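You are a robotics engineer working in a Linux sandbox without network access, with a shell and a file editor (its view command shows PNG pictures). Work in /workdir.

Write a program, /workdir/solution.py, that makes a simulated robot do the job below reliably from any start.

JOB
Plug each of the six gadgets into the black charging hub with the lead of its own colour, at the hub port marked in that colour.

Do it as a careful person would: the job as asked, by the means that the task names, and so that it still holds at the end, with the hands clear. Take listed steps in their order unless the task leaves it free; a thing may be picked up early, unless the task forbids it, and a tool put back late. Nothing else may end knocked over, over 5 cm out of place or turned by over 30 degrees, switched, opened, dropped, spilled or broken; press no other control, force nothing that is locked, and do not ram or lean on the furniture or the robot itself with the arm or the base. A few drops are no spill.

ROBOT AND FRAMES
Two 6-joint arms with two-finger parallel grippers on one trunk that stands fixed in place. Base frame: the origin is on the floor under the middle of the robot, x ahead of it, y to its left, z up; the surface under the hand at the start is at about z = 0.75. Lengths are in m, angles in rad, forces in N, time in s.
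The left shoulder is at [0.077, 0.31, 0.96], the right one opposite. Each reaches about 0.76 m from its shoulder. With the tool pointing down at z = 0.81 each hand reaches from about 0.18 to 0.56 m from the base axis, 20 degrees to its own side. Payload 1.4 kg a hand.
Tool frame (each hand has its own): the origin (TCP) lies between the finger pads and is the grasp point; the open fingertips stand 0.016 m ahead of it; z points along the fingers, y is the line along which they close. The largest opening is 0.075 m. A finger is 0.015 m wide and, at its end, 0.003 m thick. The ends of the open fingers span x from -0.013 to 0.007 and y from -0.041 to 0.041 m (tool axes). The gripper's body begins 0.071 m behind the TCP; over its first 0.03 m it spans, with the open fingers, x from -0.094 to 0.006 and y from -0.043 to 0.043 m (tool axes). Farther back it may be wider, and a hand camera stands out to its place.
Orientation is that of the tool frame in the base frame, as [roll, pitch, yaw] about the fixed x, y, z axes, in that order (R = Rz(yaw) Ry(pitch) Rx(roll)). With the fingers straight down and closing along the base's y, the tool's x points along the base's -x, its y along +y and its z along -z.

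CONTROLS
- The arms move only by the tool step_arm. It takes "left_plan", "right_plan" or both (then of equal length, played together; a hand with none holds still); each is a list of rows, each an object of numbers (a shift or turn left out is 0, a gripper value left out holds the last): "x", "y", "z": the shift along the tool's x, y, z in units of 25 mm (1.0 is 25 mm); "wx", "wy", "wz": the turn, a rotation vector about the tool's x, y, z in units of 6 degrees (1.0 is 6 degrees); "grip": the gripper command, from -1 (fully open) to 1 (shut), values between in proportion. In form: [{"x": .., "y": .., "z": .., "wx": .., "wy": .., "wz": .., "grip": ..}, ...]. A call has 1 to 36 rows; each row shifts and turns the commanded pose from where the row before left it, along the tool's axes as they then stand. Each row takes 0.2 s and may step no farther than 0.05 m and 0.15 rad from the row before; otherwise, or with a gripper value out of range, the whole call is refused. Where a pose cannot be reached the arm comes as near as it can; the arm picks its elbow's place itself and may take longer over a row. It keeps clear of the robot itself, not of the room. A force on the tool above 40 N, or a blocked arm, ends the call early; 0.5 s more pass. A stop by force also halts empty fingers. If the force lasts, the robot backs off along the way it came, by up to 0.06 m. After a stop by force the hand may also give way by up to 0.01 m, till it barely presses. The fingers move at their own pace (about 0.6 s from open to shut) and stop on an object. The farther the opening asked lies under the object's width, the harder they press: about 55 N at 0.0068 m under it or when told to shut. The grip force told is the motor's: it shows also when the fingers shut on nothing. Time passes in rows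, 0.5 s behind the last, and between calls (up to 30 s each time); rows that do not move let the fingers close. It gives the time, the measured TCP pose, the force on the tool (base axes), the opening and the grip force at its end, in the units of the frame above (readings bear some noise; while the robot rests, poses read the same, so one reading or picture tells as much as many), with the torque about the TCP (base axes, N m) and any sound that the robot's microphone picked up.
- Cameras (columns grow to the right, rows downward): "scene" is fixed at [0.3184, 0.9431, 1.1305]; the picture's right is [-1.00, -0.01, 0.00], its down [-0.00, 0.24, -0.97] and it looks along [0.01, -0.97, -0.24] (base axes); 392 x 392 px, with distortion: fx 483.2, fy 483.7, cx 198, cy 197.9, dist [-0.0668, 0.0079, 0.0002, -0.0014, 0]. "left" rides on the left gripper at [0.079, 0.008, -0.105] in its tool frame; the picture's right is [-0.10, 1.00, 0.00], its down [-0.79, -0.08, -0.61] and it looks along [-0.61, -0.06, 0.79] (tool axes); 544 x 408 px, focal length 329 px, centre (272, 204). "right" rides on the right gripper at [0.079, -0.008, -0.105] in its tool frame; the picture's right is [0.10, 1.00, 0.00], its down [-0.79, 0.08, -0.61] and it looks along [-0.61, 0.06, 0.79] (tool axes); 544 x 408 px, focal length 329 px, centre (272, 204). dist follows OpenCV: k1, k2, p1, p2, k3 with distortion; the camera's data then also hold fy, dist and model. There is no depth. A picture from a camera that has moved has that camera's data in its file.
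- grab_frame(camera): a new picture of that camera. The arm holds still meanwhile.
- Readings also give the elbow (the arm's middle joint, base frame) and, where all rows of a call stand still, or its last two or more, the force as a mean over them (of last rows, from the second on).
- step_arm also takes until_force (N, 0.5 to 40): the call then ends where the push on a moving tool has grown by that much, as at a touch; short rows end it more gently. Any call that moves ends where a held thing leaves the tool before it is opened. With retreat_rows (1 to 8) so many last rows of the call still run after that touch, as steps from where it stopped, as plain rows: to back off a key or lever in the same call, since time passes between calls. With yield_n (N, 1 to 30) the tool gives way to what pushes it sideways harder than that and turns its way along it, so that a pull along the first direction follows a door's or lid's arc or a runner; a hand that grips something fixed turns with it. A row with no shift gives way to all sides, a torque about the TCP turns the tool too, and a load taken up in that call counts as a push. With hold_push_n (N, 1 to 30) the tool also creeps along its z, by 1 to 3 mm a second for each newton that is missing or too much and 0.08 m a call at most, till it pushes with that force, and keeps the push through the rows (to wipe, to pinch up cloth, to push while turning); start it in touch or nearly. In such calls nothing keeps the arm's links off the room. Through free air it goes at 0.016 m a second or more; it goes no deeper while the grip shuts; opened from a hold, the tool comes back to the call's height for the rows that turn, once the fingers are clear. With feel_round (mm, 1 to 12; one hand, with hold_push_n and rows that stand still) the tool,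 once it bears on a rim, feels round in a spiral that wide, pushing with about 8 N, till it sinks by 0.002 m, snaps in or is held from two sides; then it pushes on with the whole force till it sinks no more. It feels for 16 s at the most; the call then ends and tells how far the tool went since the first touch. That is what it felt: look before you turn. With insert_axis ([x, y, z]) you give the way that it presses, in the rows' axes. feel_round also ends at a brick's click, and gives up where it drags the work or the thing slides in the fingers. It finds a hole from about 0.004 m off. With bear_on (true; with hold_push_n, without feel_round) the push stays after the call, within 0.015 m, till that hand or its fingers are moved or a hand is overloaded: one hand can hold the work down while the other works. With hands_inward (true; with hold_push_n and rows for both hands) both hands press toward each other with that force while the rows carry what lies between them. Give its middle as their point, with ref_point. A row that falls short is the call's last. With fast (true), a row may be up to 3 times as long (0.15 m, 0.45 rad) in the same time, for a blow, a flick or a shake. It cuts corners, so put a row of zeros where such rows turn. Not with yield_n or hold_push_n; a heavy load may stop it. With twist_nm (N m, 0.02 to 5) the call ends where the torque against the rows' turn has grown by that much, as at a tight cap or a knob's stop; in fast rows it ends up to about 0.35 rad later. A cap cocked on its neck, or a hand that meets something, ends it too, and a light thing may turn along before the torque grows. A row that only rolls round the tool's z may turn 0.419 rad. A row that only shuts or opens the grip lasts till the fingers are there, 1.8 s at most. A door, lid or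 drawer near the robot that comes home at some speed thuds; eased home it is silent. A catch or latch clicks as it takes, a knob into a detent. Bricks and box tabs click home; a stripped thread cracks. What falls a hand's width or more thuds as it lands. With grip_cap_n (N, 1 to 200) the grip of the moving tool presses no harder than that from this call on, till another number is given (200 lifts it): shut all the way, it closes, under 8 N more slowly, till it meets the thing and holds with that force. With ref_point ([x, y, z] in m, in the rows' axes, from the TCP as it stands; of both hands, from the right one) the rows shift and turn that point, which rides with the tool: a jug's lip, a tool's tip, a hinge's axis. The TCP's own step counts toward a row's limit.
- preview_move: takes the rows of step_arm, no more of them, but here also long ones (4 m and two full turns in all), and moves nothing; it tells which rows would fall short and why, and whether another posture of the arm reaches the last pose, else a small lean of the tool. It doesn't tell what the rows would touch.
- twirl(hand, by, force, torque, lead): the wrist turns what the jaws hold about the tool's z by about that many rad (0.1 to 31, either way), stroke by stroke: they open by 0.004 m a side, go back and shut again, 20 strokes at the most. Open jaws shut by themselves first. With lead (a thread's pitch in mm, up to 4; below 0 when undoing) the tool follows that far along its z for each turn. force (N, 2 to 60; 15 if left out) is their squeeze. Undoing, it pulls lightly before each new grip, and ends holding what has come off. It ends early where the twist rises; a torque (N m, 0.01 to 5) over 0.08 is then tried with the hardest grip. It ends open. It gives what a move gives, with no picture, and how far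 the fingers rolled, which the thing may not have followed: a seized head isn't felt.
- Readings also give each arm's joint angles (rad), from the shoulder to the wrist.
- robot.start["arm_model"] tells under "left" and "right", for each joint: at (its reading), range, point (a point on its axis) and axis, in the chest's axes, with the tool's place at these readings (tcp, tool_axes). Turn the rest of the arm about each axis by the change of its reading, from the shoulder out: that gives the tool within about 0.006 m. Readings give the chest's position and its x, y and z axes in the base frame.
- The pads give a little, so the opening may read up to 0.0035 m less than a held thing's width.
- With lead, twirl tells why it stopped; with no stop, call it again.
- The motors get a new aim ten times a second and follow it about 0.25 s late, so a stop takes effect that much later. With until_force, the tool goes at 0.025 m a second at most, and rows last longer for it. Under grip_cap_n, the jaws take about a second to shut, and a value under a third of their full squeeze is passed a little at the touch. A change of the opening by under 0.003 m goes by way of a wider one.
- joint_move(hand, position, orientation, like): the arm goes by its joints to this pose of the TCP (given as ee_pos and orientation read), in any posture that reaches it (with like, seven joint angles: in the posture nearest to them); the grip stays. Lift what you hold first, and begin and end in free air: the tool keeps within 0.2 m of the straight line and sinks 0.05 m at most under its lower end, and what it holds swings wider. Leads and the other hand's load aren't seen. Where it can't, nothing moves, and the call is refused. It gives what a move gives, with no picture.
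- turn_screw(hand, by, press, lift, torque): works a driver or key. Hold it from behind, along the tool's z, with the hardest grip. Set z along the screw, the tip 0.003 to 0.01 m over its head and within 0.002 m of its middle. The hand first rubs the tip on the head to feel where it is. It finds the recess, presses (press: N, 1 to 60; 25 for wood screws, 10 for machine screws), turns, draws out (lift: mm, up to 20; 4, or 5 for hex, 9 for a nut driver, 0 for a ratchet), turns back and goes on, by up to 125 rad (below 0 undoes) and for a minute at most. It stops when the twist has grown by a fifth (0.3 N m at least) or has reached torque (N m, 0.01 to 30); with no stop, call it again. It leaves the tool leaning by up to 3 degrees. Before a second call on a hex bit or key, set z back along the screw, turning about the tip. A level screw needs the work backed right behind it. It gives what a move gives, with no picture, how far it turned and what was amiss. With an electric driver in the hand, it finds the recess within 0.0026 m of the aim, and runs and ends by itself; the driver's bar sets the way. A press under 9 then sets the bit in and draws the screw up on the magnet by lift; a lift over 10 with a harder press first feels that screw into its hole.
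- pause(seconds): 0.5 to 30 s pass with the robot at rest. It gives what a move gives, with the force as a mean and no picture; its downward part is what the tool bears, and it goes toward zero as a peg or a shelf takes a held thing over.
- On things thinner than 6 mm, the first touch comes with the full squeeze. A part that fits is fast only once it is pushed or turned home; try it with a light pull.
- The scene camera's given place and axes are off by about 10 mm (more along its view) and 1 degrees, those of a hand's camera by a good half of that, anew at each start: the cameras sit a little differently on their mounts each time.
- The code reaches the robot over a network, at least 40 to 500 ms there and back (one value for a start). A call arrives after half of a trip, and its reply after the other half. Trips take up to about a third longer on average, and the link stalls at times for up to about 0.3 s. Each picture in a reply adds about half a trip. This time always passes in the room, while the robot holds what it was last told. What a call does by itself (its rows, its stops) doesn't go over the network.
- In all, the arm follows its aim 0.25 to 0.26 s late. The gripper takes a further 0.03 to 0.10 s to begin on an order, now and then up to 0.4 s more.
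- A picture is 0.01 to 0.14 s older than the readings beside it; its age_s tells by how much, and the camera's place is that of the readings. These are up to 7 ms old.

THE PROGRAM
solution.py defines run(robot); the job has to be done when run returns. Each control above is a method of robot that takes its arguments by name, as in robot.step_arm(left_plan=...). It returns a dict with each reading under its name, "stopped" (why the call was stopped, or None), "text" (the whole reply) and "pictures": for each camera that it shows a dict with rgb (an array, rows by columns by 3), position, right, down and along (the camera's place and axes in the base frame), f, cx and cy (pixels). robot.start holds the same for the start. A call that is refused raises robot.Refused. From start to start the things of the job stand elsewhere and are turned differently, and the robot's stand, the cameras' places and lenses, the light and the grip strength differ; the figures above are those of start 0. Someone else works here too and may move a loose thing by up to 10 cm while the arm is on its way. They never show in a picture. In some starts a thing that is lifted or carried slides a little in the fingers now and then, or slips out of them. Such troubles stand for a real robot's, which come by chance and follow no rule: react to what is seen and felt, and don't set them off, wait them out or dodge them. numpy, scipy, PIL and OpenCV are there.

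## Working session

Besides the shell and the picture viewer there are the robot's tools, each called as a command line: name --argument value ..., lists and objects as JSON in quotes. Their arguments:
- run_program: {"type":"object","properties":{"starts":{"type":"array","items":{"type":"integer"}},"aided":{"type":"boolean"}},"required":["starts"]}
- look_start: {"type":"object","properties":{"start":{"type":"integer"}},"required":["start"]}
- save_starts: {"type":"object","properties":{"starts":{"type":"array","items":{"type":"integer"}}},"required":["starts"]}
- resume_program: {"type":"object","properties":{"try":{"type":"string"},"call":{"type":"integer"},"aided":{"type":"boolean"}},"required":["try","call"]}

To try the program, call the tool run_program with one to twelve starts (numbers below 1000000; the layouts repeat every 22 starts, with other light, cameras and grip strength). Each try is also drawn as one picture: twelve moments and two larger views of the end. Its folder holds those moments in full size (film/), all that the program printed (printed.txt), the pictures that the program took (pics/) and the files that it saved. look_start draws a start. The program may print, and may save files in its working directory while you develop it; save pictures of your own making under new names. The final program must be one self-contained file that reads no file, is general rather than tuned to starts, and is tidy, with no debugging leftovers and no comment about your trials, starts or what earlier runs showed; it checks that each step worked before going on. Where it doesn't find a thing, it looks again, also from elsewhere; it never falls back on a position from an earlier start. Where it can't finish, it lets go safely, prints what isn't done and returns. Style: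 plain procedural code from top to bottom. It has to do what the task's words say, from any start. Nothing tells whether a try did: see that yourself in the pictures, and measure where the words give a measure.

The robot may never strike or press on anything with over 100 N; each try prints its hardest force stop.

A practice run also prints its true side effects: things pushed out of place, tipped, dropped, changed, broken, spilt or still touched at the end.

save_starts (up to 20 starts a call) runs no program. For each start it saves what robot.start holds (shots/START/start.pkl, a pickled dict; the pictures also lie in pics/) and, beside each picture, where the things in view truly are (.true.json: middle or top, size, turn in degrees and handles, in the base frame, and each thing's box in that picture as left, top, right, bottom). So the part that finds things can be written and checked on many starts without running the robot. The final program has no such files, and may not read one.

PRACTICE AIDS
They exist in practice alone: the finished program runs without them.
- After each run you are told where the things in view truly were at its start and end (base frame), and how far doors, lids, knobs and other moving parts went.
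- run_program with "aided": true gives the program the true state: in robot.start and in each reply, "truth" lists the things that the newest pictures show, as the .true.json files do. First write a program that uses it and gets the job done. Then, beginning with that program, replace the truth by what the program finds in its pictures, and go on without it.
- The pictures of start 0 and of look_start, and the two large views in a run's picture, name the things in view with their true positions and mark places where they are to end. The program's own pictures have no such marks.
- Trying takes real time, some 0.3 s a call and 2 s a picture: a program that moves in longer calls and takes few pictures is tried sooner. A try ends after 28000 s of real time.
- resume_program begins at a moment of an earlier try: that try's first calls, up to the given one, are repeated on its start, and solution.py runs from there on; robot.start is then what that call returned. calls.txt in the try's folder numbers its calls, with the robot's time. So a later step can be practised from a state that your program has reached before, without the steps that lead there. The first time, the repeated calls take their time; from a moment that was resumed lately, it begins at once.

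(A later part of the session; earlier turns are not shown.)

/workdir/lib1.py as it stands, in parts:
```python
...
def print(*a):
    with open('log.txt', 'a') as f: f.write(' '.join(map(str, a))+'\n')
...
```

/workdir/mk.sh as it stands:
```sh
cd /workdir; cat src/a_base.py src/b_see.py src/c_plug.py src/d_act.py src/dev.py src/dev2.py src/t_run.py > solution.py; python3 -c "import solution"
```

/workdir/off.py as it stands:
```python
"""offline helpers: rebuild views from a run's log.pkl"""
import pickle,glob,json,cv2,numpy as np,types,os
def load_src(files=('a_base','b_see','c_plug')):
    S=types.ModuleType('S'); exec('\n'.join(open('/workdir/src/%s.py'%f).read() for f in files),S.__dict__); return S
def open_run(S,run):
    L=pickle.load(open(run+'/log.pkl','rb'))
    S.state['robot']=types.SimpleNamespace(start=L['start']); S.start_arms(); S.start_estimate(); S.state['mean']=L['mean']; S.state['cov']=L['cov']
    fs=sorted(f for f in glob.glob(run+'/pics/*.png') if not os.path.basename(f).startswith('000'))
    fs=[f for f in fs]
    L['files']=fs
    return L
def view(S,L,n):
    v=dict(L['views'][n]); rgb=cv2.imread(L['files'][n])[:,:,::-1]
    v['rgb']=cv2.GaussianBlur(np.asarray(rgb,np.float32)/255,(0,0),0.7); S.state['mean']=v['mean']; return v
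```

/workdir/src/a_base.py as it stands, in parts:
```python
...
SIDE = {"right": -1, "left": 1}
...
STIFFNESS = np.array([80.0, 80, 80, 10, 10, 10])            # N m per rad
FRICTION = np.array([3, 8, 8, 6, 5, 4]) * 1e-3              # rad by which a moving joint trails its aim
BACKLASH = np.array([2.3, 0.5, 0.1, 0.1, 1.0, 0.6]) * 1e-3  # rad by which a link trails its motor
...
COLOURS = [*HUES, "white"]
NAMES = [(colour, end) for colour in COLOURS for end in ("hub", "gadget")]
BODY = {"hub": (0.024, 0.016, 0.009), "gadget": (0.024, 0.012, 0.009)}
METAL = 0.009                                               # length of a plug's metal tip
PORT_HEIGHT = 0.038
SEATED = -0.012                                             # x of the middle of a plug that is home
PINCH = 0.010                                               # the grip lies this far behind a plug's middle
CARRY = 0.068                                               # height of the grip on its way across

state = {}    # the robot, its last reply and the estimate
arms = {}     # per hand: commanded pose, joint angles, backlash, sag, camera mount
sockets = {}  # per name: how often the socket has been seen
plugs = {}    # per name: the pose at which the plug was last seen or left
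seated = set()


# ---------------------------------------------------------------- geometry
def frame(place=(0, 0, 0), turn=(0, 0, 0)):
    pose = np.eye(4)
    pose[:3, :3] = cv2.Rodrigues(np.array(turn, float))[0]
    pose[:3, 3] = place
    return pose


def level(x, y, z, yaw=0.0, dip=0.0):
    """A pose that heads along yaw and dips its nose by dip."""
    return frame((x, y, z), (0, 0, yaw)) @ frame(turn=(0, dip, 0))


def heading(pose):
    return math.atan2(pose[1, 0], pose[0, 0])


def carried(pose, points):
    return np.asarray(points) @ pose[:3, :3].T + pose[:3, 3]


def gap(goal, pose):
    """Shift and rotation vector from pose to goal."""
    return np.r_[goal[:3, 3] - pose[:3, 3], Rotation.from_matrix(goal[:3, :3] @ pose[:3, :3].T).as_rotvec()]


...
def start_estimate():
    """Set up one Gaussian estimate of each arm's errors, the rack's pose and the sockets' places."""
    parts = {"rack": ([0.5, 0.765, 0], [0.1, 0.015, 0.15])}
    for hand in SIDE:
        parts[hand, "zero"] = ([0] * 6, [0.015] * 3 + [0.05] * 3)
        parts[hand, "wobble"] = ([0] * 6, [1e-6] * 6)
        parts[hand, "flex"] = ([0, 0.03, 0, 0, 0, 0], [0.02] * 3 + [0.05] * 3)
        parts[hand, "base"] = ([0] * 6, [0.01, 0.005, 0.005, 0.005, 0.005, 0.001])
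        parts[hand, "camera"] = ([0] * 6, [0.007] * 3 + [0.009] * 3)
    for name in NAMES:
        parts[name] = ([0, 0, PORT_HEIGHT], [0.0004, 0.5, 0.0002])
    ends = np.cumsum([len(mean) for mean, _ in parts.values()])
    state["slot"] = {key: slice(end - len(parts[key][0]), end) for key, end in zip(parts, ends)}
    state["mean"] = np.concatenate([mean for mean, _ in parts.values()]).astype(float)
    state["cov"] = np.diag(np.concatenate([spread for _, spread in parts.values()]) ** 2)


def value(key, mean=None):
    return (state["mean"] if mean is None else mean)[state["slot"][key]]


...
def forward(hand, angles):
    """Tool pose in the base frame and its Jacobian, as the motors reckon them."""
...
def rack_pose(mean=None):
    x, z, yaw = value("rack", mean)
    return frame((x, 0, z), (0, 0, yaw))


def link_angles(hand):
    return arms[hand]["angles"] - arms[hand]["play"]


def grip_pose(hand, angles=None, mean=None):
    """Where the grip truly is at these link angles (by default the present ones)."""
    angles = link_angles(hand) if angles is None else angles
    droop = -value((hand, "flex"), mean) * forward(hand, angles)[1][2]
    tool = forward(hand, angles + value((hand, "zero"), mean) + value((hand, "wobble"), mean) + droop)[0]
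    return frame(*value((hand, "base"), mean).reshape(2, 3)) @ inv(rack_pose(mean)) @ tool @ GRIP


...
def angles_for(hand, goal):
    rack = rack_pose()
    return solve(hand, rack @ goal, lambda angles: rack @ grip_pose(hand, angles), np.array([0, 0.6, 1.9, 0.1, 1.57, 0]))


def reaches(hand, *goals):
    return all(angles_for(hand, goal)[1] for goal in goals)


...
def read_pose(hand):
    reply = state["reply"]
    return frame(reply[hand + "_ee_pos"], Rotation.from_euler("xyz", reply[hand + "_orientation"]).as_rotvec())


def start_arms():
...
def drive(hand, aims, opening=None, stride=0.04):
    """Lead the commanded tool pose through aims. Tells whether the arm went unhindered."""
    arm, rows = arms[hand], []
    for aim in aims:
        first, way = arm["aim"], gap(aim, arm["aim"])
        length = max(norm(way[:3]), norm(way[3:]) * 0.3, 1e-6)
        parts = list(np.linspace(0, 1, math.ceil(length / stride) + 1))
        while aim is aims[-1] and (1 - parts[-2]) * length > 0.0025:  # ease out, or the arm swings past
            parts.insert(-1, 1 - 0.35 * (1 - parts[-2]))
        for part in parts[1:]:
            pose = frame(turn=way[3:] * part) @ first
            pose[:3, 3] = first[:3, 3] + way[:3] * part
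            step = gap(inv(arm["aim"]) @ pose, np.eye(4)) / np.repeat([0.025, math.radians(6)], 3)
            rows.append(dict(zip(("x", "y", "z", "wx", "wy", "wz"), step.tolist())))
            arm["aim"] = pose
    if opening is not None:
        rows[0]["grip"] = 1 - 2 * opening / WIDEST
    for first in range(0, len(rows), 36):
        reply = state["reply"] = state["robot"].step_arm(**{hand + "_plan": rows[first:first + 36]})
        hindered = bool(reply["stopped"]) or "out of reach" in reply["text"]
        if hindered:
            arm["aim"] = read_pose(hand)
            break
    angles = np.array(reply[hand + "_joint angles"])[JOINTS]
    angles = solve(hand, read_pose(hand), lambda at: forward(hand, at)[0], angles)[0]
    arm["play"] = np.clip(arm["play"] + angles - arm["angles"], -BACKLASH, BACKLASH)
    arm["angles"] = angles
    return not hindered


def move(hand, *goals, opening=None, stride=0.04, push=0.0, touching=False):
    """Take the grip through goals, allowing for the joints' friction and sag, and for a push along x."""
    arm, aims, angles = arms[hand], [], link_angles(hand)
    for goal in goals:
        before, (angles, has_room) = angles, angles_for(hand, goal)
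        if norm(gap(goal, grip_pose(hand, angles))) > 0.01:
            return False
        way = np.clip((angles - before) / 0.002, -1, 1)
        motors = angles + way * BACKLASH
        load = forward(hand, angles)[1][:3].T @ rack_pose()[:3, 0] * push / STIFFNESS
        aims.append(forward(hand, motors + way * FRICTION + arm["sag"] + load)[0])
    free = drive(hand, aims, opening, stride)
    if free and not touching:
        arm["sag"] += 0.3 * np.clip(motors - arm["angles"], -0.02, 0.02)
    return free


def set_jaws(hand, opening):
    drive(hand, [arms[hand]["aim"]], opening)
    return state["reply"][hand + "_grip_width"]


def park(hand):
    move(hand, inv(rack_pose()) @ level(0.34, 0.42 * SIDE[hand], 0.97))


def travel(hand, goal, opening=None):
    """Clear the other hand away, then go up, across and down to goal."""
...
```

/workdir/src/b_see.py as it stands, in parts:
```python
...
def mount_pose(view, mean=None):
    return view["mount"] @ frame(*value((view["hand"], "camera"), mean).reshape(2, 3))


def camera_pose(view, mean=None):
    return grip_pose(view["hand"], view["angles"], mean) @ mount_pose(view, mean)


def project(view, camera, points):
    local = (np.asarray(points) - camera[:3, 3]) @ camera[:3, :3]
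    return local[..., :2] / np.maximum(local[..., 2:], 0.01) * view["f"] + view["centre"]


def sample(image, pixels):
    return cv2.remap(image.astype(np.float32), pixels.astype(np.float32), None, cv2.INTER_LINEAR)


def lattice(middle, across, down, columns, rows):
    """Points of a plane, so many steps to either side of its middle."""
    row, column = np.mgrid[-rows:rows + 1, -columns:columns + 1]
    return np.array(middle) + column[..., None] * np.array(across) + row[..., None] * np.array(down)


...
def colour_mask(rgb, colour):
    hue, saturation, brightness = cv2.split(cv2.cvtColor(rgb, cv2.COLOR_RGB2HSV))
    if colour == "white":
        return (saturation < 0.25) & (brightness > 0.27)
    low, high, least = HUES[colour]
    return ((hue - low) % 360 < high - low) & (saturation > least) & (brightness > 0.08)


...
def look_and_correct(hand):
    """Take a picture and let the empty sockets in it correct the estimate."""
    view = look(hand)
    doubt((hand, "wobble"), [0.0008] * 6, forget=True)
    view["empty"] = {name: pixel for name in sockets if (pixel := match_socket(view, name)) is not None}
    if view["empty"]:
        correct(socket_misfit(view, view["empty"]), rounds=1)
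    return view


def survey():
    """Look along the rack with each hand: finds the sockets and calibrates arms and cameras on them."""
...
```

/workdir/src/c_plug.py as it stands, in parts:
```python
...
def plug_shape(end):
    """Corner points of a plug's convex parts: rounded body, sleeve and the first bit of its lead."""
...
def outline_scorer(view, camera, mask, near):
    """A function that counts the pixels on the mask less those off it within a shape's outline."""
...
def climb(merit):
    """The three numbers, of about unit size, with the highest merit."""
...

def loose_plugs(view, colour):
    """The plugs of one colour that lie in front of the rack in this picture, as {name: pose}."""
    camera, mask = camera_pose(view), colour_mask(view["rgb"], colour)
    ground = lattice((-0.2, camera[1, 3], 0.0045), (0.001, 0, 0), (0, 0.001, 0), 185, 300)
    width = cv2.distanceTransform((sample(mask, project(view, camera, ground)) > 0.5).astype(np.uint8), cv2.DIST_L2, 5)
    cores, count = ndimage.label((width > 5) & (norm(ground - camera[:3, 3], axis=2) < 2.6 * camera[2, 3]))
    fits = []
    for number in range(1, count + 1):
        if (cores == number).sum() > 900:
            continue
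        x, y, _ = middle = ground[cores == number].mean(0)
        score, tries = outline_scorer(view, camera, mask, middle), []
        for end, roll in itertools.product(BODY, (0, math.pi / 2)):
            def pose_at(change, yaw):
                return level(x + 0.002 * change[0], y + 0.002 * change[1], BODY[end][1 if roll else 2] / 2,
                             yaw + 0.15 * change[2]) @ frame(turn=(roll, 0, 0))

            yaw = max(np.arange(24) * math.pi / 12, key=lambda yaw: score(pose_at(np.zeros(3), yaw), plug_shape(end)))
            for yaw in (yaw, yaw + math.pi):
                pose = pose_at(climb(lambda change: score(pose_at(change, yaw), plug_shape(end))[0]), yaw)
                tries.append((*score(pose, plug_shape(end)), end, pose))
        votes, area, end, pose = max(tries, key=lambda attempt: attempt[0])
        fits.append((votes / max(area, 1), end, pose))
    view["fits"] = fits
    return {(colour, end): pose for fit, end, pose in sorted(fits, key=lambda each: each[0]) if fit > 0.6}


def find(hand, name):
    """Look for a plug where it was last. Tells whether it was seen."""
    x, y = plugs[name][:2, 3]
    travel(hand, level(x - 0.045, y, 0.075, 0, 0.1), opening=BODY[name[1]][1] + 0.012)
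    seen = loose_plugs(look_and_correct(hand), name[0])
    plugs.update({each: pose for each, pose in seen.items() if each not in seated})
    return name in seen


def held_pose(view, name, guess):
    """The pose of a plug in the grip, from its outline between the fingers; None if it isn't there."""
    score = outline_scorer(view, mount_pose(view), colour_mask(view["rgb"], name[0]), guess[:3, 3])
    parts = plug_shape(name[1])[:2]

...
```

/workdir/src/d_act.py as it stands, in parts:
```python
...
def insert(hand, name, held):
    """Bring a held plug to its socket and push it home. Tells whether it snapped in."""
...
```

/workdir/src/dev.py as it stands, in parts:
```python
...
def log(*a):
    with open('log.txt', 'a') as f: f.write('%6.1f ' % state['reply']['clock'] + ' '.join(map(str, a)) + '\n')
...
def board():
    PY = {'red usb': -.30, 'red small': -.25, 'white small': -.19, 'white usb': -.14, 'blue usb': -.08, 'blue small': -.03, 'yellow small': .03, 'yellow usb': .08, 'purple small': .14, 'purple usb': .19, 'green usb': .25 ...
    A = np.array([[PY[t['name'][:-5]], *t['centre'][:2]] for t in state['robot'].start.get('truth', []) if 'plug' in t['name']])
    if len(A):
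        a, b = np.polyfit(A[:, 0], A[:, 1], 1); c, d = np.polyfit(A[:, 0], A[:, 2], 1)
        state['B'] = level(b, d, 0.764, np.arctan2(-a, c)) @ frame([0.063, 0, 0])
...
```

```bash
cd /workdir && python3 - <<'E'
import sys; sys.path.insert(0,'/workdir')
from off import *
np.set_printoptions(precision=0,suppress=True,linewidth=200,formatter={'float':lambda x:'%5.0f'%x})
S=load_src()
L=open_run(S,'runs/016_start0')
for m in L['moves']:
    if 118<m['t']<182: print('%5.1f'%m['t'],m['n'],'%2.0f'%(m['stride']*1e3),m['pose'][:3,3]*1e3,'dq',(m['q']-m['q0'])*1e3,'lag',(m['aim']-m['q'])*1e3,'sag',m['sag'][1:4]*1e3)
E
```

```text
118.6 1 15 [ -115    29    28] dq [   10   -69    -1    83     8    15] lag [    3   -15     4    -3     2    -0] sag [   -2     2    -2]
121.5 2 40 [ -108   224    76] dq [ -530  -352   273    67  -281  -478] lag [   -8    -1    -3     6   -11    -9] sag [   -4     2    -4]
124.3 2 40 [  -72   224    20] dq [  -14   210    19  -310    15   -20] lag [   -3     4     4    -4    -5    -6] sag [   -0    -2     1]
126.8 2 12 [  -69   224     4] dq [   -1    50    18   -83    -2    -8] lag [   -2    32    -1   -15    -6    -1] sag [   -1    -3     1]
127.9 1 40 [  -68   224     4] dq [   -1     3    -4     1    -2     1] lag [   -0    28     3   -16    -4    -2] sag [   -1    -3     1]
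129.6 1 15 [  -67   223    23] dq [    1   -55   -29    91    -6     5] lag [   -3   -10    -2     0    -4    -2] sag [   -1    -3     1]
132.9 3 40 [ -110    86    17] dq [  426    68   -71    49   227   369] lag [   -4     6     2    -2    -4    -3] sag [   -2    -0    -1]
134.4 1 12 [ -109    85     5] dq [   -2    36     6   -44    -3    -1] lag [   -2    16     5   -15    -5     1] sag [   -2    -2     0]
135.7 1 40 [ -108    85     5] dq [    1    -0     4   -11     2    -2] lag [   -3    16     2    -4    -6     3] sag [   -2    -2     0]
137.4 1 15 [ -113    86    31] dq [    7   -87    -1    89     6    12] lag [    4    -7     4     3     2    -2] sag [   -2    -2     0]
140.2 2 40 [ -109   275    75] dq [ -574  -246    87   213  -306  -503] lag [   -8     5   -10     8    -9    -9] sag [   -1    -1    -1]
143.1 2 40 [  -71   267    20] dq [   69   234   -21  -247   222   393] lag [   -3     7    -1    -2    -3    -5] sag [    3    -6     0]
145.4 2 12 [  -69   267     4] dq [   -6    52     7   -64     0    -7] lag [   -3    29    10   -34    -5    -2] sag [    2    -7     1]
146.5 1 40 [  -67   268     4] dq [    0     0     4   -17     4    -1] lag [   -3    28     6   -17    -9    -2] sag [    2    -7     1]
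148.2 1 15 [  -66   268    24] dq [   -3   -56   -26    89    -7     6] lag [   -6    -8    -4     2    -8    -4] sag [    2    -7     1]
151.3 2 40 [  -54   104    71] dq [  380    53  -311   233    19   -13] lag [    2     8    -7    -2     2    -6] sag [    1    -4    -0]
153.4 2 40 [  -59   124    33] dq [  -43    36   129  -177   -25   -37] lag [   -4     7    -1    -0    -2    -4] sag [    1    -2    -3]
155.3 1 10 [  -41   125    36] dq [  -25    42   -92    55   -14   -20] lag [   -6     8   -11     6    -8    -5] sag [    0    -4    -0]
156.8 1  5 [  -30   125    37] dq [  -13    28   -53    23    -7   -14] lag [   -4     8    -6     1    -7    -0] sag [    0    -4     0]
158.1 1 10 [  -41   126    37] dq [   15   -34    57   -23     8    22] lag [    3    -4     3    -7     4    -1] sag [   -0    -2    -2]
159.6 1  5 [  -31   125    36] dq [  -15    31   -49    16    -8   -16] lag [   -3    11   -14     6    -5    -6] sag [    1    -3    -2]
161.8 1  4 [  -23   125    35] dq [  -10    30   -50    27    -8    -8] lag [   -7     5   -17   -45    10    -7] sag [    2    -4    -1]
163.7 1 12 [  -19   126    36] dq [   -3     5    -6    -9     3   -10] lag [  -16     3   -41  -129    39    -1] sag [    2    -4    -1]
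165.4 1 12 [  -17   126    36] dq [    1     5   -13    12     7     5] lag [  -15   -11   -46  -208    54     3] sag [    2    -4    -1]
167.4 1 12 [  -20   127    35] dq [    2    -2     6     1    -6     0] lag [  -21   -29   -44  -262    59     3] sag [    2    -4    -1]
168.5 1 40 [  -20   126    35] dq [    2    -6    14   -19     2     2] lag [    3    -6     5    12     0     2] sag [    2    -4    -1]
170.0 1 15 [  -38   124    39] dq [   32   -77   126   -79    30    31] lag [    6   -13    13    30   -10     2] sag [    2    -4    -1]
171.3 1 10 [  -37   125    40] dq [  -14    12   -32    40   -19    -9] lag [    1    10   -10    27   -12    -8] sag [   -0    -1     5]
172.6 1  5 [  -29   125    39] dq [   -8    29   -49    29    -6   -16] lag [   -2    10    -9    20   -13    -2] sag [    0    -1    10]
173.9 1 10 [  -37   126    40] dq [   12   -33    56   -34     9    13] lag [    8    -2    -0    26    -5     6] sag [    1    -1    11]
175.4 1  5 [  -29   124    39] dq [  -12    34   -57    36   -11    -9] lag [   -0    11   -10    26   -13    -3] sag [    2    -3    17]
176.7 1 10 [  -37   125    39] dq [   13   -29    50   -32    11    16] lag [    9    -5     5    30    -6     0] sag [    2    -3    18]
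178.2 1  5 [  -31   125    39] dq [  -11    26   -51    42    -9   -13] lag [   -1    14    -9    22   -16    -7] sag [    2    -3    23]
180.3 1  4 [  -20   125    36] dq [  -13    38   -48     8    -7   -15] lag [   -3     0   -13   -13    -4    -2] sag [    4    -2    21]
```

```bash
cd /workdir && ls runs; cat > w1.py <<'E'
import sys; sys.path.insert(0,'/workdir')
from off import *
np.set_printoptions(precision=2,suppress=True,linewidth=200)
S=load_src()
for run in sys.argv[1:]:
    try: L=open_run(S,run)
    except Exception as e: print(run,e); continue
    R={}
    for n in range(min(22,len(L['views']))):
        v=view(S,L,n); S.state['mean']=L['mean']; cam=S.camera_pose(v); m=np.mean([S.value(k)[1] for k in S.NAMES[::2]])
        hsv=cv2.cvtColor(cv2.GaussianBlur(v['rgb'],(0,0),1),cv2.COLOR_RGB2HSV)
        for key,p in dict(hubw=S.value(('white','hub'))+(0,0,-0.006),gadw=S.value(('white','gadget'))+(0,0,-0.006),plug=(-0.062,m-0.14,0.009),cable=(-0.10,m-0.14,0.003),board=(-0.10,m-0.11,0),rail=(-0.003,m-0.11,0.012)).items():
            u=S.project(v,cam,np.array(p)); tip=S.project(v,S.mount_pose(v),np.zeros(3))
            if 5<u[0]<538 and 5<u[1]<400 and (u[1]<tip[1]-5 or abs(u[0]-tip[0])>35+0.7*(u[1]-tip[1])): R.setdefault((v['hand'][0],key),[]).append(hsv[int(u[1]+.5),int(u[0]+.5),1:])
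    print(run[5:],*['%s.%s S%.2f/%.2f V%.2f'%(*k,np.median(np.array(x)[:,0]),np.percentile(np.array(x)[:,0],15 if k[1] in('board','rail') else 85),np.percentile(np.array(x)[:,1],15)) for k,x in R.items() if k[0]=='r' or k[1] in ('hubw','board')],sep=' | ')
E
python3 w1.py runs/014_* runs/015_* runs/016_*
```

```text
002_start1
004_start0
005_start0
005_start22
006_start0
007_start0
008_start0
009_start0
010_start0
011_start0
012_start1
012_start2
012_start3
012_start4
012_start5
012_start6
012_start7
012_start8
013_start1
013_start4
013_start5
013_start6
014_start0
015_start15
015_start16
015_start9
016_start0
016_start18
016_start5
runs/014_start0 [Errno 2] No such file or directory: 'runs/014_start0/log.pkl'
015_start15 | r.hubw S0.13/0.20 V0.26 | r.plug S0.14/0.15 V0.63 | r.cable S0.44/0.55 V0.19 | r.board S0.54/0.52 V0.31 | r.rail S0.71/0.68 V0.10 | r.gadw S0.25/0.27 V0.27 | l.hubw S0.10/0.17 V0.32 | l.board S0.54/0.54 V0.37
015_start16 | r.hubw S0.05/0.06 V0.44 | r.gadw S0.03/0.06 V0.35 | r.plug S0.13/0.14 V0.76 | r.rail S0.56/0.55 V0.18 | r.cable S0.38/0.38 V0.22 | r.board S0.52/0.52 V0.44 | l.hubw S0.04/0.05 V0.36
015_start9 | r.hubw S0.05/0.05 V0.59 | r.gadw S0.07/0.07 V0.54 | r.plug S0.06/0.07 V0.81 | r.cable S0.26/0.38 V0.28 | r.board S0.45/0.44 V0.43 | r.rail S0.56/0.55 V0.24 | l.hubw S0.07/0.08 V0.47 | l.board S0.51/0.51 V0.39
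016_start0 | r.hubw S0.07/0.08 V0.41 | r.gadw S0.03/0.07 V0.39 | r.plug S0.02/0.02 V0.77 | r.rail S0.55/0.53 V0.17 | r.cable S0.36/0.36 V0.16 | r.board S0.44/0.44 V0.41 | l.hubw S0.06/0.07 V0.34 | l.board S0.45/0.45 V0.35
016_start18 | r.hubw S0.02/0.12 V0.30 | r.gadw S0.15/0.16 V0.31 | r.plug S0.06/0.07 V0.69 | r.rail S0.63/0.62 V0.13 | r.board S0.46/0.43 V0.34 | r.cable S0.39/0.41 V0.19 | l.hubw S0.06/0.07 V0.27
016_start5 | r.hubw S0.03/0.04 V0.39 | r.plug S0.15/0.15 V0.63 | r.rail S0.60/0.58 V0.17 | r.gadw S0.20/0.21 V0.45 | r.cable S0.46/0.50 V0.21 | r.board S0.53/0.53 V0.43 | l.hubw S0.02/0.04 V0.34 | l.board S0.54/0.54 V0.36
```

```bash
cd /workdir && python3 - <<'E'
import re
p='src/a_base.py'; s=open(p).read()
s=s.replace('''CARRY = 0.068                                               # height of the grip on its way across
''','''CARRY = 0.068                                               # height of the grip on its way across
LEAD = 0.42                                                 # length of a lead from tip to tip
BESIDE = 0.038                                              # how far apart the two plugs of a lead are laid
ROOM = 0.03                                                 # what the fingers need to either side of a plug
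''')
s=s.replace('''METAL = 0.009                                               # length of a plug's metal tip
''','')
s=s.replace('''seated = set()
''','''seated = set()
pile = []     # the leads that have been moved, the uppermost last
''')
s=s.replace('''{"rack": ([0.5, 0.765, 0], [0.1, 0.015, 0.15])}''','''{"rack": ([0.5, 0, 0.765, 0], [0.1, 1e-5, 0.015, 0.15])}''')
s=s.replace('''    x, z, yaw = value("rack", mean)
    return frame((x, 0, z), (0, 0, yaw))
''','''    return level(*value("rack", mean))
''')
s=s.replace('''        hindered = bool(reply["stopped"])''','''        state["snapped"] = state.get("snapped") or "snap" in reply["text"]
        hindered = bool(reply["stopped"])''')
a=s.index('def move('); b=s.index('def set_jaws')
s=s[:a]+'''def move(hand, *goals, opening=None, stride=0.04, push=(0, 0, 0)):
    """Take the grip through goals, allowing for the joints' friction and sag. A push builds up on the way."""
    arm, aims, angles = arms[hand], [], link_angles(hand)
    for count, goal in enumerate(goals, 1):
        before, angles = angles, angles_for(hand, goal)[0]
        if norm(gap(goal, grip_pose(hand, angles))) > 0.01:
            return False
        way = np.clip((angles - before) / 0.002, -1, 1)
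        motors = angles + way * BACKLASH
        load = forward(hand, angles)[1][:3].T @ rack_pose()[:3, :3] @ push * count / len(goals) / STIFFNESS
        aims.append(forward(hand, motors + way * FRICTION + arm["sag"] + load)[0])
    free = drive(hand, aims, opening, stride)
    if free and not any(push):
        arm["sag"] += 0.5 * np.clip(motors - arm["angles"], -0.03, 0.03)
    return free


'''+s[b:]
open(p,'w').write(s)

p='src/b_see.py'; s=open(p).read()
s=s.replace('(saturation < 0.25) & (brightness > 0.27)','(saturation < 0.34) & (brightness > 0.65 * np.median(brightness))')
s=s.replace('[0.0008] * 6, forget','[0.0015] * 6, forget')
open(p,'w').write(s)

p='src/c_plug.py'; s=open(p).read()
a=s.index('def loose_plugs'); 
s=s[:a]+'''def loose_plugs(view, colour):
    """What looks like a plug of this colour lying before the rack; each as {end: (fit, pose)}."""
    camera, mask = camera_pose(view), colour_mask(view["rgb"], colour)
    ground = lattice((-0.2, camera[1, 3], 0.0045), (0.001, 0, 0), (0, 0.001, 0), 185, 150)
    width = cv2.distanceTransform((sample(mask, project(view, camera, ground)) > 0.5).astype(np.uint8), cv2.DIST_L2, 5)
    cores, count = ndimage.label((width > 5) & (norm(ground - camera[:3, 3], axis=2) < 2.6 * camera[2, 3]))
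    sightings = []
    for number in range(1, count + 1):
        x, y, _ = middle = ground[cores == number].mean(0)
        if (cores == number).sum() > 900 or abs(y - camera[1, 3]) > 0.13:
            continue
        score, tries = outline_scorer(view, camera, mask, middle), []
        for end, roll in itertools.product(BODY, (0, math.pi / 2)):
            def pose_at(change, yaw):
                return level(x + 0.002 * change[0], y + 0.002 * change[1], BODY[end][1 if roll else 2] / 2,
                             yaw + 0.15 * change[2]) @ frame(turn=(roll, 0, 0))

            yaw = max(np.arange(24) * math.pi / 12, key=lambda yaw: score(pose_at(np.zeros(3), yaw), plug_shape(end)))
            for yaw in (yaw, yaw + math.pi):
                pose = pose_at(climb(lambda change: score(pose_at(change, yaw), plug_shape(end))[0]), yaw)
                tries.append((*score(pose, plug_shape(end)), end, pose))
        tries.sort(key=lambda attempt: attempt[0])
        most, area = tries[-1][:2]
        if most > 0.6 * area:
            sightings.append({end: (votes / area, pose) for votes, _, end, pose in tries})
    return sightings


def recognise(colour, sightings):
    """Tell a lead's loose plugs apart by shape and last place; notes their poses and gives their names."""
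    def merit(name, sighting):
        if sighting is None:
            return 0.35
        fit, pose = sighting[name[1]]
        return fit - 3 * min(apart(pose, plugs.get(name, pose)), 0.05)

    names = [(colour, end) for end in BODY if (colour, end) not in seated]
    best = max(itertools.permutations(sightings + [None, None], len(names)), key=lambda order: sum(map(merit, names, order)))
    seen = {name: sighting[name[1]][1] for name, sighting in zip(names, best) if sighting}
    plugs.update(seen)
    return set(seen)


def search(colours, first_y=0.0):
    """Look over the board, from first_y outwards, till the loose plugs of these leads are found; gives their names."""
    wanted = {name for name in NAMES if name[0] in colours} - seated
    sightings, found = {colour: [] for colour in colours}, set()
    along = [value(name)[1] for name in sockets]
    stops = sorted(np.linspace(min(along) + 0.025, max(along) - 0.025, 6), key=lambda y: abs(y - first_y))
    for (x, dip), y in itertools.product(((-0.115, 0.2), (-0.21, 0.4), (-0.07, 0.5)), stops):
        hand = "left" if (rack_pose() @ (x, y, 0, 1))[1] > 0 else "right"
        if not travel(hand, level(x, y, 0.1, 0, dip), opening=0.02):
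            continue
        view = look_and_correct(hand)
        for colour, known in sightings.items():
            known += [new for new in loose_plugs(view, colour) if (abs(new["hub"][1][1, 3] - y) < 0.075 or x != -0.115)
                      and all(apart(new["hub"][1], old["hub"][1]) > 0.01 for old in known)]
        found = set().union(*(recognise(colour, known) for colour, known in sightings.items() if len(known) >= len({name for name in wanted if name[0] == colour})))
        if found == wanted:
            break
    return found


def find(hand, name):
    """Look for a plug where it was last, else all over the board. Gives the names of the plugs seen."""
    x, y = plugs[name][:2, 3]
    travel(hand, level(x - 0.045, y, 0.075, 0, 0.1), opening=BODY[name[1]][1] + 0.012)
    seen = recognise(name[0], loose_plugs(look_and_correct(hand), name[0]))
    return seen if name in seen else search([name[0]], y)


def held_pose(view, name, guess):
    """The pose of a plug in the grip, from its outline between the fingers; None if it isn't there or hangs askew."""
    mask = ndimage.binary_closing(colour_mask(view["rgb"], name[0]), np.ones((5, 1)))
    score, parts = outline_scorer(view, mount_pose(view), mask, guess[:3, 3]), plug_shape(name[1])[:2]

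    def pose_at(change):
        return frame((0.0015 * change[0], 0, 0.001 * change[1])) @ guess @ frame(turn=(0, 0.03 * change[2], 0))

    pose = pose_at(climb(lambda change: score(pose_at(change), parts)[0] - 30 * math.sqrt(1 + change @ change)))
    votes, area = score(pose, parts)
    return pose if votes > 0.3 * area and abs(pose[2, 0]) < 0.25 and pose[0, 3] > 0.002 else None


'''
open(p,'w').write(s)
p='src/a_base.py'; s=open(p).read()
s=s.replace('''def gap(goal, pose):''','''def apart(first, second):
    return norm(first[:2, 3] - second[:2, 3])


def gap(goal, pose):''')
open(p,'w').write(s)
E
cat > src/d_act.py <<'E'
# ---------------------------------------------------------------- handling plugs

def mate(name):
    return name[0], "gadget" if name[1] == "hub" else "hub"


def home(name):
    return frame(value(name) + (SEATED, 0, 0))


def over(plug, height):
    """The grip's pose at some height over the place where it takes a plug."""
    return level(*plug[:2, 3], height, heading(plug)) @ frame((-PINCH, 0, 0))


def held_width(hand):
    """The width of what the jaws hold; the pads give a little."""
    return state["reply"][hand + "_grip_width"] + 0.001


def let_go(hand):
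    set_jaws(hand, held_width(hand) + 0.008)
    move(hand, frame((0, 0, 0.025)) @ grip_pose(hand) @ frame((-0.006, 0, 0)), stride=0.015)


def pick(hand, name):
    """Close the jaws on a lying plug, with the fingertips on the board, and lift it. Gives its likely pose in the grip."""
    travel(hand, over(plugs[name], 0.024), opening=BODY[name[1]][1] + 0.012)
    expected = plugs[name]
    if name not in recognise(name[0], loose_plugs(look_and_correct(hand), name[0])) or apart(plugs[name], expected) > 0.02:
        return None
    move(hand, over(plugs[name], 0.015), stride=0.012)
    move(hand, over(plugs[name], 0.001), stride=0.012, push=(0, 0, -0.5))
    set_jaws(hand, 0)
    if held_width(hand) < 0.007:
        return let_go(hand)
    held = frame(((inv(grip_pose(hand)) @ plugs[name])[0, 3] - 0.001, 0, 0.0025))
    move(hand, over(plugs[name], 0.024), stride=0.015)
    return held


def put_down(hand, name, held, spot):
    goal = spot @ inv(held)
    travel(hand, frame((0, 0, 0.015)) @ goal)
    if held_width(hand) > 0.007:
        move(hand, goal, stride=0.012, push=(0, 0, -0.5))
    plugs[name] = level(*(grip_pose(hand) @ held)[:2, 3], 0)
    let_go(hand)


def push_home(hand, goal):
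    """Push an entered plug harder and harder till it snaps in, then ease off."""
    for force in (11, 13, 15, 17):
        if not state["snapped"]:
            move(hand, *[goal] * 4, stride=0.025, push=(force, 0, 0))
        drive(hand, [frame(-0.003 * rack_pose()[:3, 0]) @ read_pose(hand)])
        if state["snapped"]:
            return True
    return False


def insert(hand, name, held):
    """Bring a held plug to its socket, peck for the opening and push it home. Tells whether it snapped in."""
    def before(distance, y=0.0, z=0.0):
        return frame((-distance, y, z)) @ home(name) @ inv(held)

    def offset():
        return gap(grip_pose(hand) @ held, home(name))[:3]

    travel(hand, before(0.035, math.copysign(0.022, plugs[mate(name)][1, 3] - value(name)[1]), 0.035))
    if held_width(hand) < 0.007:
        return False
    look_and_correct(hand)
    move(hand, before(0.05, 0, 0.025), before(0.05))
    for pecks in ([(0, 0), (0, 0), (0, 1), (0, -1)], [(0, 0), (1, 0), (-1, 0), (0, 2), (0, -2)]):
        held = held_pose(look_and_correct(hand), name, held)
        for aside in 0.0015 * np.array(pecks):
            if held is None or held_width(hand) < 0.007:
                return False
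            for _ in range(3):
                move(hand, before(0.022, *aside), stride=0.012)
                move(hand, before(0.012, *aside), stride=0.005)
                if norm(offset()[1:] - aside) < 0.001:
                    break
            state["snapped"] = False
            move(hand, before(0.002, *aside), stride=0.004, push=(1.5, 0, 0))
            if offset()[0] > -0.007:
                goal = before(0, *offset()[1:])
                move(hand, goal, goal, stride=0.012, push=(6, 0, 0))
                if offset()[0] > -0.0035 and push_home(hand, goal):
                    return True
            move(hand, before(0.025, *aside), stride=0.02)
        move(hand, before(0.05))
    return False


def carry(hand, name, spot):
    """Take a plug that has just been seen to a spot on the board or, with no spot, into its socket."""
    held = pick(hand, name)
    if held is None:
        return
    pile[:] = [colour for colour in pile if colour != name[0]] + [name[0]]
    width, there = held_width(hand), plugs[name]
    if width < 0.0105:  # it stood on its edge: tip it over towards the other end of its lead
        roll = math.copysign(0.85, -(inv(over(there, 0)) @ plugs[mate(name)])[1, 3])
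        return put_down(hand, name, held, level(*there[:2, 3], 0.014, heading(there)) @ frame(turn=(roll, 0, 0)))
    if spot is None and abs(width - BODY[name[1]][1]) < 0.0015 and insert(hand, name, held):
        seated.add(name)
        plugs[name] = home(name)
        return let_go(hand)
    if spot is None:
        here = grip_pose(hand)
        spot = min(((crowding + 10 * apart(spot, here), spot) for spot, crowding, hands in free_spots(name[0])
                    if hand in hands and apart(spot, plugs[mate(name)]) > BESIDE), key=lambda each: each[0])[1]
    put_down(hand, name, held, spot)


E
cat > src/e_plan.py <<'E'
# ---------------------------------------------------------------- planning

def course(colour):
    """Points along a lead, roughly: a curve that leaves each plug backwards, and the plugs' corners."""
    ends = [plugs[colour, end] for end in BODY]
    slack = 0.6 * math.sqrt(max(LEAD ** 2 - apart(*ends) ** 2, 0))
    knots = np.vstack([carried(ends[0], [(0.02, 0, 0), (-slack, 0, 0)]), carried(ends[1], [(-slack, 0, 0), (0.02, 0, 0)])])
    part = np.linspace(0, 1, 100)[:, None]
    curve = np.hstack([math.comb(3, k) * part ** k * (1 - part) ** (3 - k) for k in range(4)]) @ knots
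    return np.vstack([curve, *(carried(plugs[colour, end], plug_shape(end)[0]) for end in BODY)])[:, :2]


@functools.lru_cache(None)
def hands_at(x, y):
    """The hands that can take a plug at this place, even if it has swung round a little."""
    return {hand for hand, side in SIDE.items() if reaches(hand, *(over(level(x, y, 0, side * yaw), CARRY) for yaw in (0.5, -0.3)))}


def free_spots(colour):
    """Places to lay a plug of this lead, as (pose, crowding by other leads, hands that reach it)."""
    others = np.vstack([course(other) for other in known_leads() if other != colour] + [(1, 0)])
    along, spots = [value(name)[1] for name in sockets], []

    def room(x, y):
        return min(ROOM, *(norm(others - (x + ahead, y), axis=1).min() for ahead in (-0.015, 0, 0.015)))

    for y in np.arange(round(min(along) * 200), round(max(along) * 200)) / 200:
        x = max((-0.075, -0.1), key=lambda x: room(x, y))
        spots.append((level(x, y, 0.0045), ((ROOM - room(x, y)) / 0.01) ** 2, hands_at(x, round(y * 50) / 50)))
    return spots


def next_move(colour, goals):
    """The first of the cheapest moves that take a lead's plugs to their goals, as (hand, name, spot), or None.

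    A goal is a range of y on the board, or None for the socket. The plugs go by turns, so that the lead
    is neither pulled tight nor crossed, and are laid down on the way where the other hand has to take over.
    """
    spots, places, hops, arrived = free_spots(colour), [], [], []
    names = [(colour, end) for end in BODY]
    for name, goal in zip(names, goals):
        ends = [(pose, 0, {hand for hand in SIDE if reaches(hand, over(pose, pose[2, 3]), over(pose, CARRY))})
                for pose in (plugs[name], home(name))]
        places.append(ends[:1] if name in seated else ends + spots)
        served = np.array([[hand in hands for hand in SIDE] for _, _, hands in places[-1]])
        index, y = np.arange(len(served)), np.array([pose[1, 3] for pose, _, _ in places[-1]])
        allowed = (served @ served.T) & (index >= (1 if goal is None else 2))
        hops.append(np.where(allowed, [1 + crowding for _, crowding, _ in places[-1]], np.inf))
        arrived.append((name in seated) | (index == 1 if goal is None else (goal[0] <= y) & (y <= goal[1])))
    span = -np.subtract.outer(*([pose[1, 3] for pose, _, _ in each] for each in places)) * np.sign(value(names[1]) - value(names[0]))[1]
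    strain = np.where(span < BESIDE - 0.006, np.inf, span + (span / 0.29) ** 6)
    cost = np.where(np.outer(*arrived), 0, np.inf)
    for _ in range(8):
        after = strain + cost
        cost = np.minimum.reduce([cost, (hops[0][:, :, None] + after).min(1), (hops[1] + after[:, None]).min(2)])
    if not 0 < cost[0, 0] < np.inf:
        return None
    firsts = [hops[0][0] + after[:, 0], hops[1][0] + after[0]]
    end = int(firsts[1].min() < firsts[0].min())
    index = firsts[end].argmin()
    (start, _, here), (spot, _, there) = places[end][0], places[end][index]
    hand = max(here & there, key=lambda hand: SIDE[hand] * (rack_pose() @ (start + 2 * spot))[1, 3])
    return hand, names[end], None if index == 1 else spot


def bring(colour, goals):
    """Move one lead's plugs to their goals, looking and planning anew before each move."""
    in_sight = set()
    for _ in range(24):
        step = next_move(colour, goals)
        if step is None:
            return
        hand, name, spot = step
        if name in in_sight:
            carry(hand, name, spot)
            in_sight = set()
        else:
            in_sight = find(hand, name)
            if name not in in_sight:
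                return


def known_leads():
    return [colour for colour in COLOURS if all((colour, end) in known for end in BODY for known in (plugs, sockets))]


def next_job(colours):
    """Which of these leads to move next and where to, so that no loose plug gets buried under another lead.

    A lead is plugged in at both ends, or at its gadget with its other plug laid beside it, or it is set aside
    before the hub. A layout lists (colour, y of the hub plug, y of the gadget plug, loose plugs), uppermost last.
    """
    ports = [value(name)[1] for name in sockets if name[1] == "hub"]
    low, high = min(ports), max(ports)

    def jobs(colour, y_hub, y_gadget, loose):
        port, socket = (value((colour, end))[1] for end in BODY)
        way = math.copysign(BESIDE, port - socket)
        yield (None, None), (colour, port, socket, 0)
        if loose == 2:
            yield ((socket + way - 0.012, socket + way + 0.012), None), (colour, socket + way, socket, 1)
            if not low < (y_hub + y_gadget) / 2 < high:
                for middle in (low + ROOM, high - ROOM):
                    yield ((middle - 0.06, middle + 0.06),) * 2, (colour, middle + way / 2, middle - way / 2, 2)

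    @functools.lru_cache(None)
    def cheapest(layout):
        options = []
        for rank, lead in enumerate(layout):
            rest = layout[:rank] + layout[rank + 1:]
            above = sum(other[0] in pile or other not in start for other in layout[rank + 1:]
                        if max(other[1:3]) > min(lead[1:3]) and min(other[1:3]) < max(lead[1:3]))
            for goals, after in jobs(*lead):
                buried = sum(min(after[1:3]) - ROOM < y < max(after[1:3]) + ROOM for other in rest for y in other[1:1 + other[3]])
                options.append((above + buried, lead, goals, rest + (after,) * bool(after[3])))
        least = min((option[0] for option in options), default=0)
        return min(((3 * trouble + lead[3] + cheapest(then)[0], lead[0], goals) for trouble, lead, goals, then in options if trouble == least),
                   key=lambda option: option[0], default=(0,))

    order = sorted(colours, key=lambda colour: pile.index(colour) if colour in pile else -1)
    start = tuple((colour, *(plugs[colour, end][1, 3] for end in BODY), sum((colour, end) not in seated for end in BODY))
                  for colour in order)
    return cheapest(start)[1:]


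# ---------------------------------------------------------------- the job

def inspect():
    """Look along the rack once more; a socket that shows empty isn't done."""
    along = [value(name)[1] for name in sockets]
    for y in np.linspace(min(along) + 0.04, max(along) - 0.04, 4):
        hand = "left" if (rack_pose() @ (-0.09, y, 0, 1))[1] > 0 else "right"
        travel(hand, level(-0.09, y, 0.11), opening=0.02)
        seated.difference_update(look_and_correct(hand)["empty"])


def unfinished(colours):
    return [colour for colour in colours if not all((colour, end) in seated for end in BODY)]


def run(robot):
    state["robot"] = robot
    start_arms()
    start_estimate()
    survey()
    search(COLOURS, 1)
    for _ in range(24):
        if not unfinished(known_leads()):
            inspect()
        if not unfinished(known_leads()):
            break
        bring(*next_job(unfinished(known_leads())))
    park(state["working"])
    for colour, end in sorted(set(NAMES) - seated):
        print(f"Not done: the {colour} lead isn't plugged into the {end}.")
E
cat > tp.py <<'E'
import sys,time; sys.path.insert(0,'/workdir')
from off import *
S=load_src(('a_base','b_see','c_plug','d_act','e_plan'))
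L=pickle.load(open('runs/016_start5/log.pkl','rb'))
S.state['robot']=types.SimpleNamespace(start=L['start']); S.start_arms()
N={c[0].upper()+('u' if e=='hub' else 's'):(c,e) for c,e in S.NAMES}; I={v:k for k,v in N.items()}
for fx,hy,yaw in [(0.514,-0.015,0),(0.478,-0.064,0),(0.540,0.096,0.05),(0.545,-0.061,-0.05),(0.474,0.136,0),(0.533,-0.065,0.06)]:
    S.start_estimate(); S.value('rack')[:]=(fx,hy,0.764,yaw); S.seated.clear(); S.pile.clear(); S.hands_at.cache_clear()
    for k,y in zip('Ru Rs Ws Wu Bu Bs Ys Yu Ps Pu Gu Gs'.split(),[-.30,-.25,-.19,-.14,-.08,-.03,.03,.08,.14,.19,.25,.30]): S.plugs[N[k]]=S.level(-0.06,y,0.0045)
    for k,y in zip('Pu Wu Gu Yu Bu Ru Ws Ps Ys Gs Rs Bs'.split(),[-.0825,-.0495,-.0165,.0165,.0495,.0825,-.3,-.225,-.15,.15,.225,.3]): S.value(N[k])[1]=y; S.sockets[N[k]]=5
    out=[]; t=time.time(); tj=0
    for _ in range(20):
        if not S.unfinished(S.COLOURS): break
        t0=time.time(); c,g=S.next_job(S.unfinished(S.COLOURS)); tj+=time.time()-t0
        for _ in range(10):
            st=S.next_move(c,g)
            if st is None: break
            h,n,sp=st; S.pile[:]=[x for x in S.pile if x!=c]+[c]
            if sp is None: S.seated.add(n); S.plugs[n]=S.home(n)
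            else: S.plugs[n]=sp
            out.append(h[0]+':'+I[n]+('!' if sp is None else '%.0f%s'%(sp[1,3]*1e3,'' if sp[0,3]>-0.08 else 'b')))
        out.append('|')
    print(fx,hy,len([o for o in out if o!='|']),'%.1fs %.1fs'%(time.time()-t,tj),*out)
E
python3 tp.py
```

```text
0.514 -0.015 24 3.5s 0.0s r:Ys! r:Yu-110b | r:Rs35 r:Ru0b | r:Ws! r:Wu-265 | l:Ps-55b l:Pu70 r:Ps! r:Pu-190 | l:Gu115 l:Gs! | l:Bs180 l:Bu75 l:Bs! l:Bu265 | l:Rs! l:Ru190 | r:Yu! | r:Pu! | r:Wu! | l:Gu! | l:Ru! | l:Bu! |
0.478 -0.064 24 3.5s 0.0s r:Ys! r:Yu-110b | r:Rs35 r:Ru0b | r:Ws! r:Wu-265 | l:Ps70 l:Pu105 r:Ps! r:Pu-190 | l:Gu115 l:Gs! | l:Bs180 r:Bu75 l:Bs! l:Bu265 | l:Rs! l:Ru190 | r:Yu! | r:Pu! | r:Wu! | r:Gu! | l:Ru! | l:Bu! |
0.54 0.096 29 4.2s 0.0s l:Ys-110b r:Ys! l:Yu-110b | r:Rs-55b r:Ru-220b l:Rs35 r:Ru-55b l:Ru0b | r:Ws! r:Wu-265 | l:Ps-55b l:Pu70 r:Ps! l:Pu-55b r:Pu-190 | l:Gu115 l:Gs! | l:Bs180 l:Bu75 l:Bs! l:Bu265 | l:Rs! l:Ru190 | l:Yu! | r:Pu! | r:Wu! | l:Gu! | l:Ru! | l:Bu! |
0.545 -0.061 24 3.6s 0.0s r:Ys! r:Yu-110b | r:Rs35 r:Ru0b | r:Ws! r:Wu-265 | l:Ps70 l:Pu105 r:Ps! r:Pu-190 | l:Gu115 l:Gs! | l:Bs180 r:Bu75 l:Bs! l:Bu265 | l:Rs! l:Ru190 | r:Yu! | r:Pu! | r:Wu! | r:Gu! | l:Ru! | l:Bu! |
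0.474 0.136 26 3.7s 0.0s l:Ys! l:Yu-110b | l:Rs-55b r:Ru-220b l:Rs35 l:Ru0b | r:Ws! r:Wu-265 | l:Ps70 l:Pu105 l:Ps! l:Pu-190 | l:Gu115 l:Gs! | l:Bs180 l:Bu75 l:Bs! l:Bu265 | l:Rs! l:Ru190 | l:Yu! | l:Pu! | l:Wu! | l:Gu! | l:Ru! | l:Bu! |
0.533 -0.065 24 3.5s 0.0s r:Ys! r:Yu-110b | r:Rs35 r:Ru0b | r:Ws! r:Wu-265 | l:Ps70 l:Pu105 r:Ps! r:Pu-190 | l:Gu115 l:Gs! | l:Bs180 r:Bu75 l:Bs! l:Bu265 | l:Rs! l:Ru190 | r:Yu! | r:Pu! | r:Wu! | r:Gu! | l:Ru! | l:Bu! |
```

```bash
cd /workdir && python3 - <<'E'
p='src/e_plan.py'; s=open(p).read()
s=s.replace("options.append((above + buried, lead","options.append((above + (0.5 if after[3] == 2 else buried), lead")
s=s.replace("(span / 0.29) ** 6","(span / 0.285) ** 8")
open(p,'w').write(s)
E
python3 tp.py
```

```text
0.514 -0.015 26 3.7s 0.1s l:Ps0b l:Pu110b | r:Rs-55b r:Ru-110b | r:Ws! r:Wu-265 | l:Pu55b r:Ps! r:Pu-190 | l:Gu115b l:Gs! | l:Rs55b r:Ru0b l:Rs! l:Ru190 | l:Bs55b r:Bu0b l:Bs! l:Bu265 | r:Ys! l:Yu! | r:Pu! | r:Wu! | l:Gu! | l:Ru! | l:Bu! |
0.478 -0.064 26 3.8s 0.1s r:Ps0b l:Pu110b | r:Rs-55b r:Ru-110b | r:Ws! r:Wu-265 | l:Pu55b r:Ps! r:Pu-190 | l:Gu115b l:Gs! | r:Rs55b r:Ru0b l:Rs! l:Ru190 | r:Bs55b r:Bu0b l:Bs! l:Bu265 | r:Ys! r:Yu! | r:Pu! | r:Wu! | r:Gu! | l:Ru! | l:Bu! |
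0.54 0.096 28 4.0s 0.1s l:Ps0b l:Pu110b | r:Rs-55b r:Ru-110b | r:Ws! r:Wu-265 | r:Ps-180 l:Pu-145b r:Ps! r:Pu-190 | l:Gu115b l:Gs! | l:Rs55b l:Ru0b l:Rs! l:Ru190 | l:Bs55b l:Bu0b l:Bs! l:Bu265 | l:Ys-30 l:Yu! r:Ys! | r:Pu! | r:Wu! | l:Gu! | l:Ru! | l:Bu! |
0.545 -0.061 26 3.8s 0.1s r:Ps0b l:Pu110b | r:Rs-55b r:Ru-110b | r:Ws! r:Wu-265 | l:Pu55b r:Ps! r:Pu-190 | l:Gu115b l:Gs! | r:Rs55b r:Ru0b l:Rs! l:Ru190 | r:Bs55b r:Bu0b l:Bs! l:Bu265 | r:Ys! r:Yu! | r:Pu! | r:Wu! | r:Gu! | l:Ru! | l:Bu! |
0.474 0.136 26 3.8s 0.1s l:Ps0b l:Pu110b | l:Rs-55b r:Ru-110b | r:Ws! r:Wu-265 | l:Pu55b r:Ps! l:Pu-190 | l:Gu115b l:Gs! | l:Rs55b l:Ru0b l:Rs! l:Ru190 | l:Bs55b l:Bu0b l:Bs! l:Bu265 | l:Ys! l:Yu! | l:Pu! | l:Wu! | l:Gu! | l:Ru! | l:Bu! |
0.533 -0.065 26 4.0s 0.1s r:Ps0b l:Pu110b | r:Rs-55b r:Ru-110b | r:Ws! r:Wu-265 | l:Pu55b r:Ps! r:Pu-190 | l:Gu115b l:Gs! | r:Rs55b r:Ru0b l:Rs! l:Ru190 | r:Bs55b r:Bu0b l:Bs! l:Bu265 | r:Ys! r:Yu! | r:Pu! | r:Wu! | r:Gu! | l:Ru! | l:Bu! |
```

```bash
cd /workdir && python3 - <<'E'
p='src/e_plan.py'; s=open(p).read()
s=s.replace("for middle in (low + ROOM, high - ROOM):","for middle in (low + 0.05, high - 0.05):")
s=s.replace("((middle - 0.06, middle + 0.06),)","((middle - 0.043, middle + 0.043),)")
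s=s.replace("x = max((-0.075, -0.1), key=lambda x: room(x, y))","x = -0.075 if room(-0.075, y) == ROOM else -0.105")
open(p,'w').write(s)
E
python3 tp.py
```

```text
0.514 -0.015 21 3.9s 0.1s l:Ps0b l:Pu55b | l:Gu115b l:Gs! | r:Rs-20b r:Ru-55b l:Rs! l:Ru190 | l:Bs250b l:Bu165b l:Bs! l:Bu265 | r:Wu! r:Ws! | r:Ps! r:Pu! | r:Ys! l:Yu! | l:Gu! | l:Ru! | l:Bu! |
0.478 -0.064 21 4.0s 0.1s r:Ps0b l:Pu55b | l:Gu115b l:Gs! | r:Rs-50b r:Ru-105b l:Rs! l:Ru190 | l:Bs250b l:Bu165b l:Bs! l:Bu265 | r:Wu! r:Ws! | r:Ps! r:Pu! | r:Ys! r:Yu! | r:Gu! | l:Ru! | l:Bu! |
0.54 0.096 22 4.4s 0.1s l:Ps0b l:Pu55b | l:Gu115b l:Gs! | r:Rs-55b r:Ru-105b l:Rs! l:Ru190 | l:Bs250b l:Bu165b l:Bs! l:Bu265 | l:Wu! r:Ws! | r:Ps! l:Pu! | l:Ys-30b l:Yu! r:Ys! | l:Gu! | l:Ru! | l:Bu! |
0.545 -0.061 23 4.3s 0.1s r:Ps0b l:Pu55b | l:Gu115b l:Gs! | r:Rs-55b r:Ru-110b l:Rs175b r:Ru95b l:Rs! l:Ru190 | l:Bs165b r:Bu95b l:Bs! l:Bu265 | r:Wu! r:Ws! | r:Ps! r:Pu! | r:Ys! r:Yu! | r:Gu! | l:Ru! | l:Bu! |
0.474 0.136 21 4.1s 0.1s l:Ps0b l:Pu55b | l:Gu115b l:Gs! | l:Rs-55b r:Ru-105b l:Rs! l:Ru190 | l:Bs250b l:Bu165b l:Bs! l:Bu265 | l:Wu! r:Ws! | r:Ps! l:Pu! | l:Ys! l:Yu! | l:Gu! | l:Ru! | l:Bu! |
0.533 -0.065 23 4.5s 0.1s r:Ps0b l:Pu55b | l:Gu115b l:Gs! | r:Rs-55b r:Ru-105b l:Rs205 r:Ru170b l:Rs! l:Ru190 | l:Bs250b r:Bu165b l:Bs! l:Bu265 | r:Wu! r:Ws! | r:Ps! r:Pu! | r:Ys! r:Yu! | r:Gu! | l:Ru! | l:Bu! |
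```

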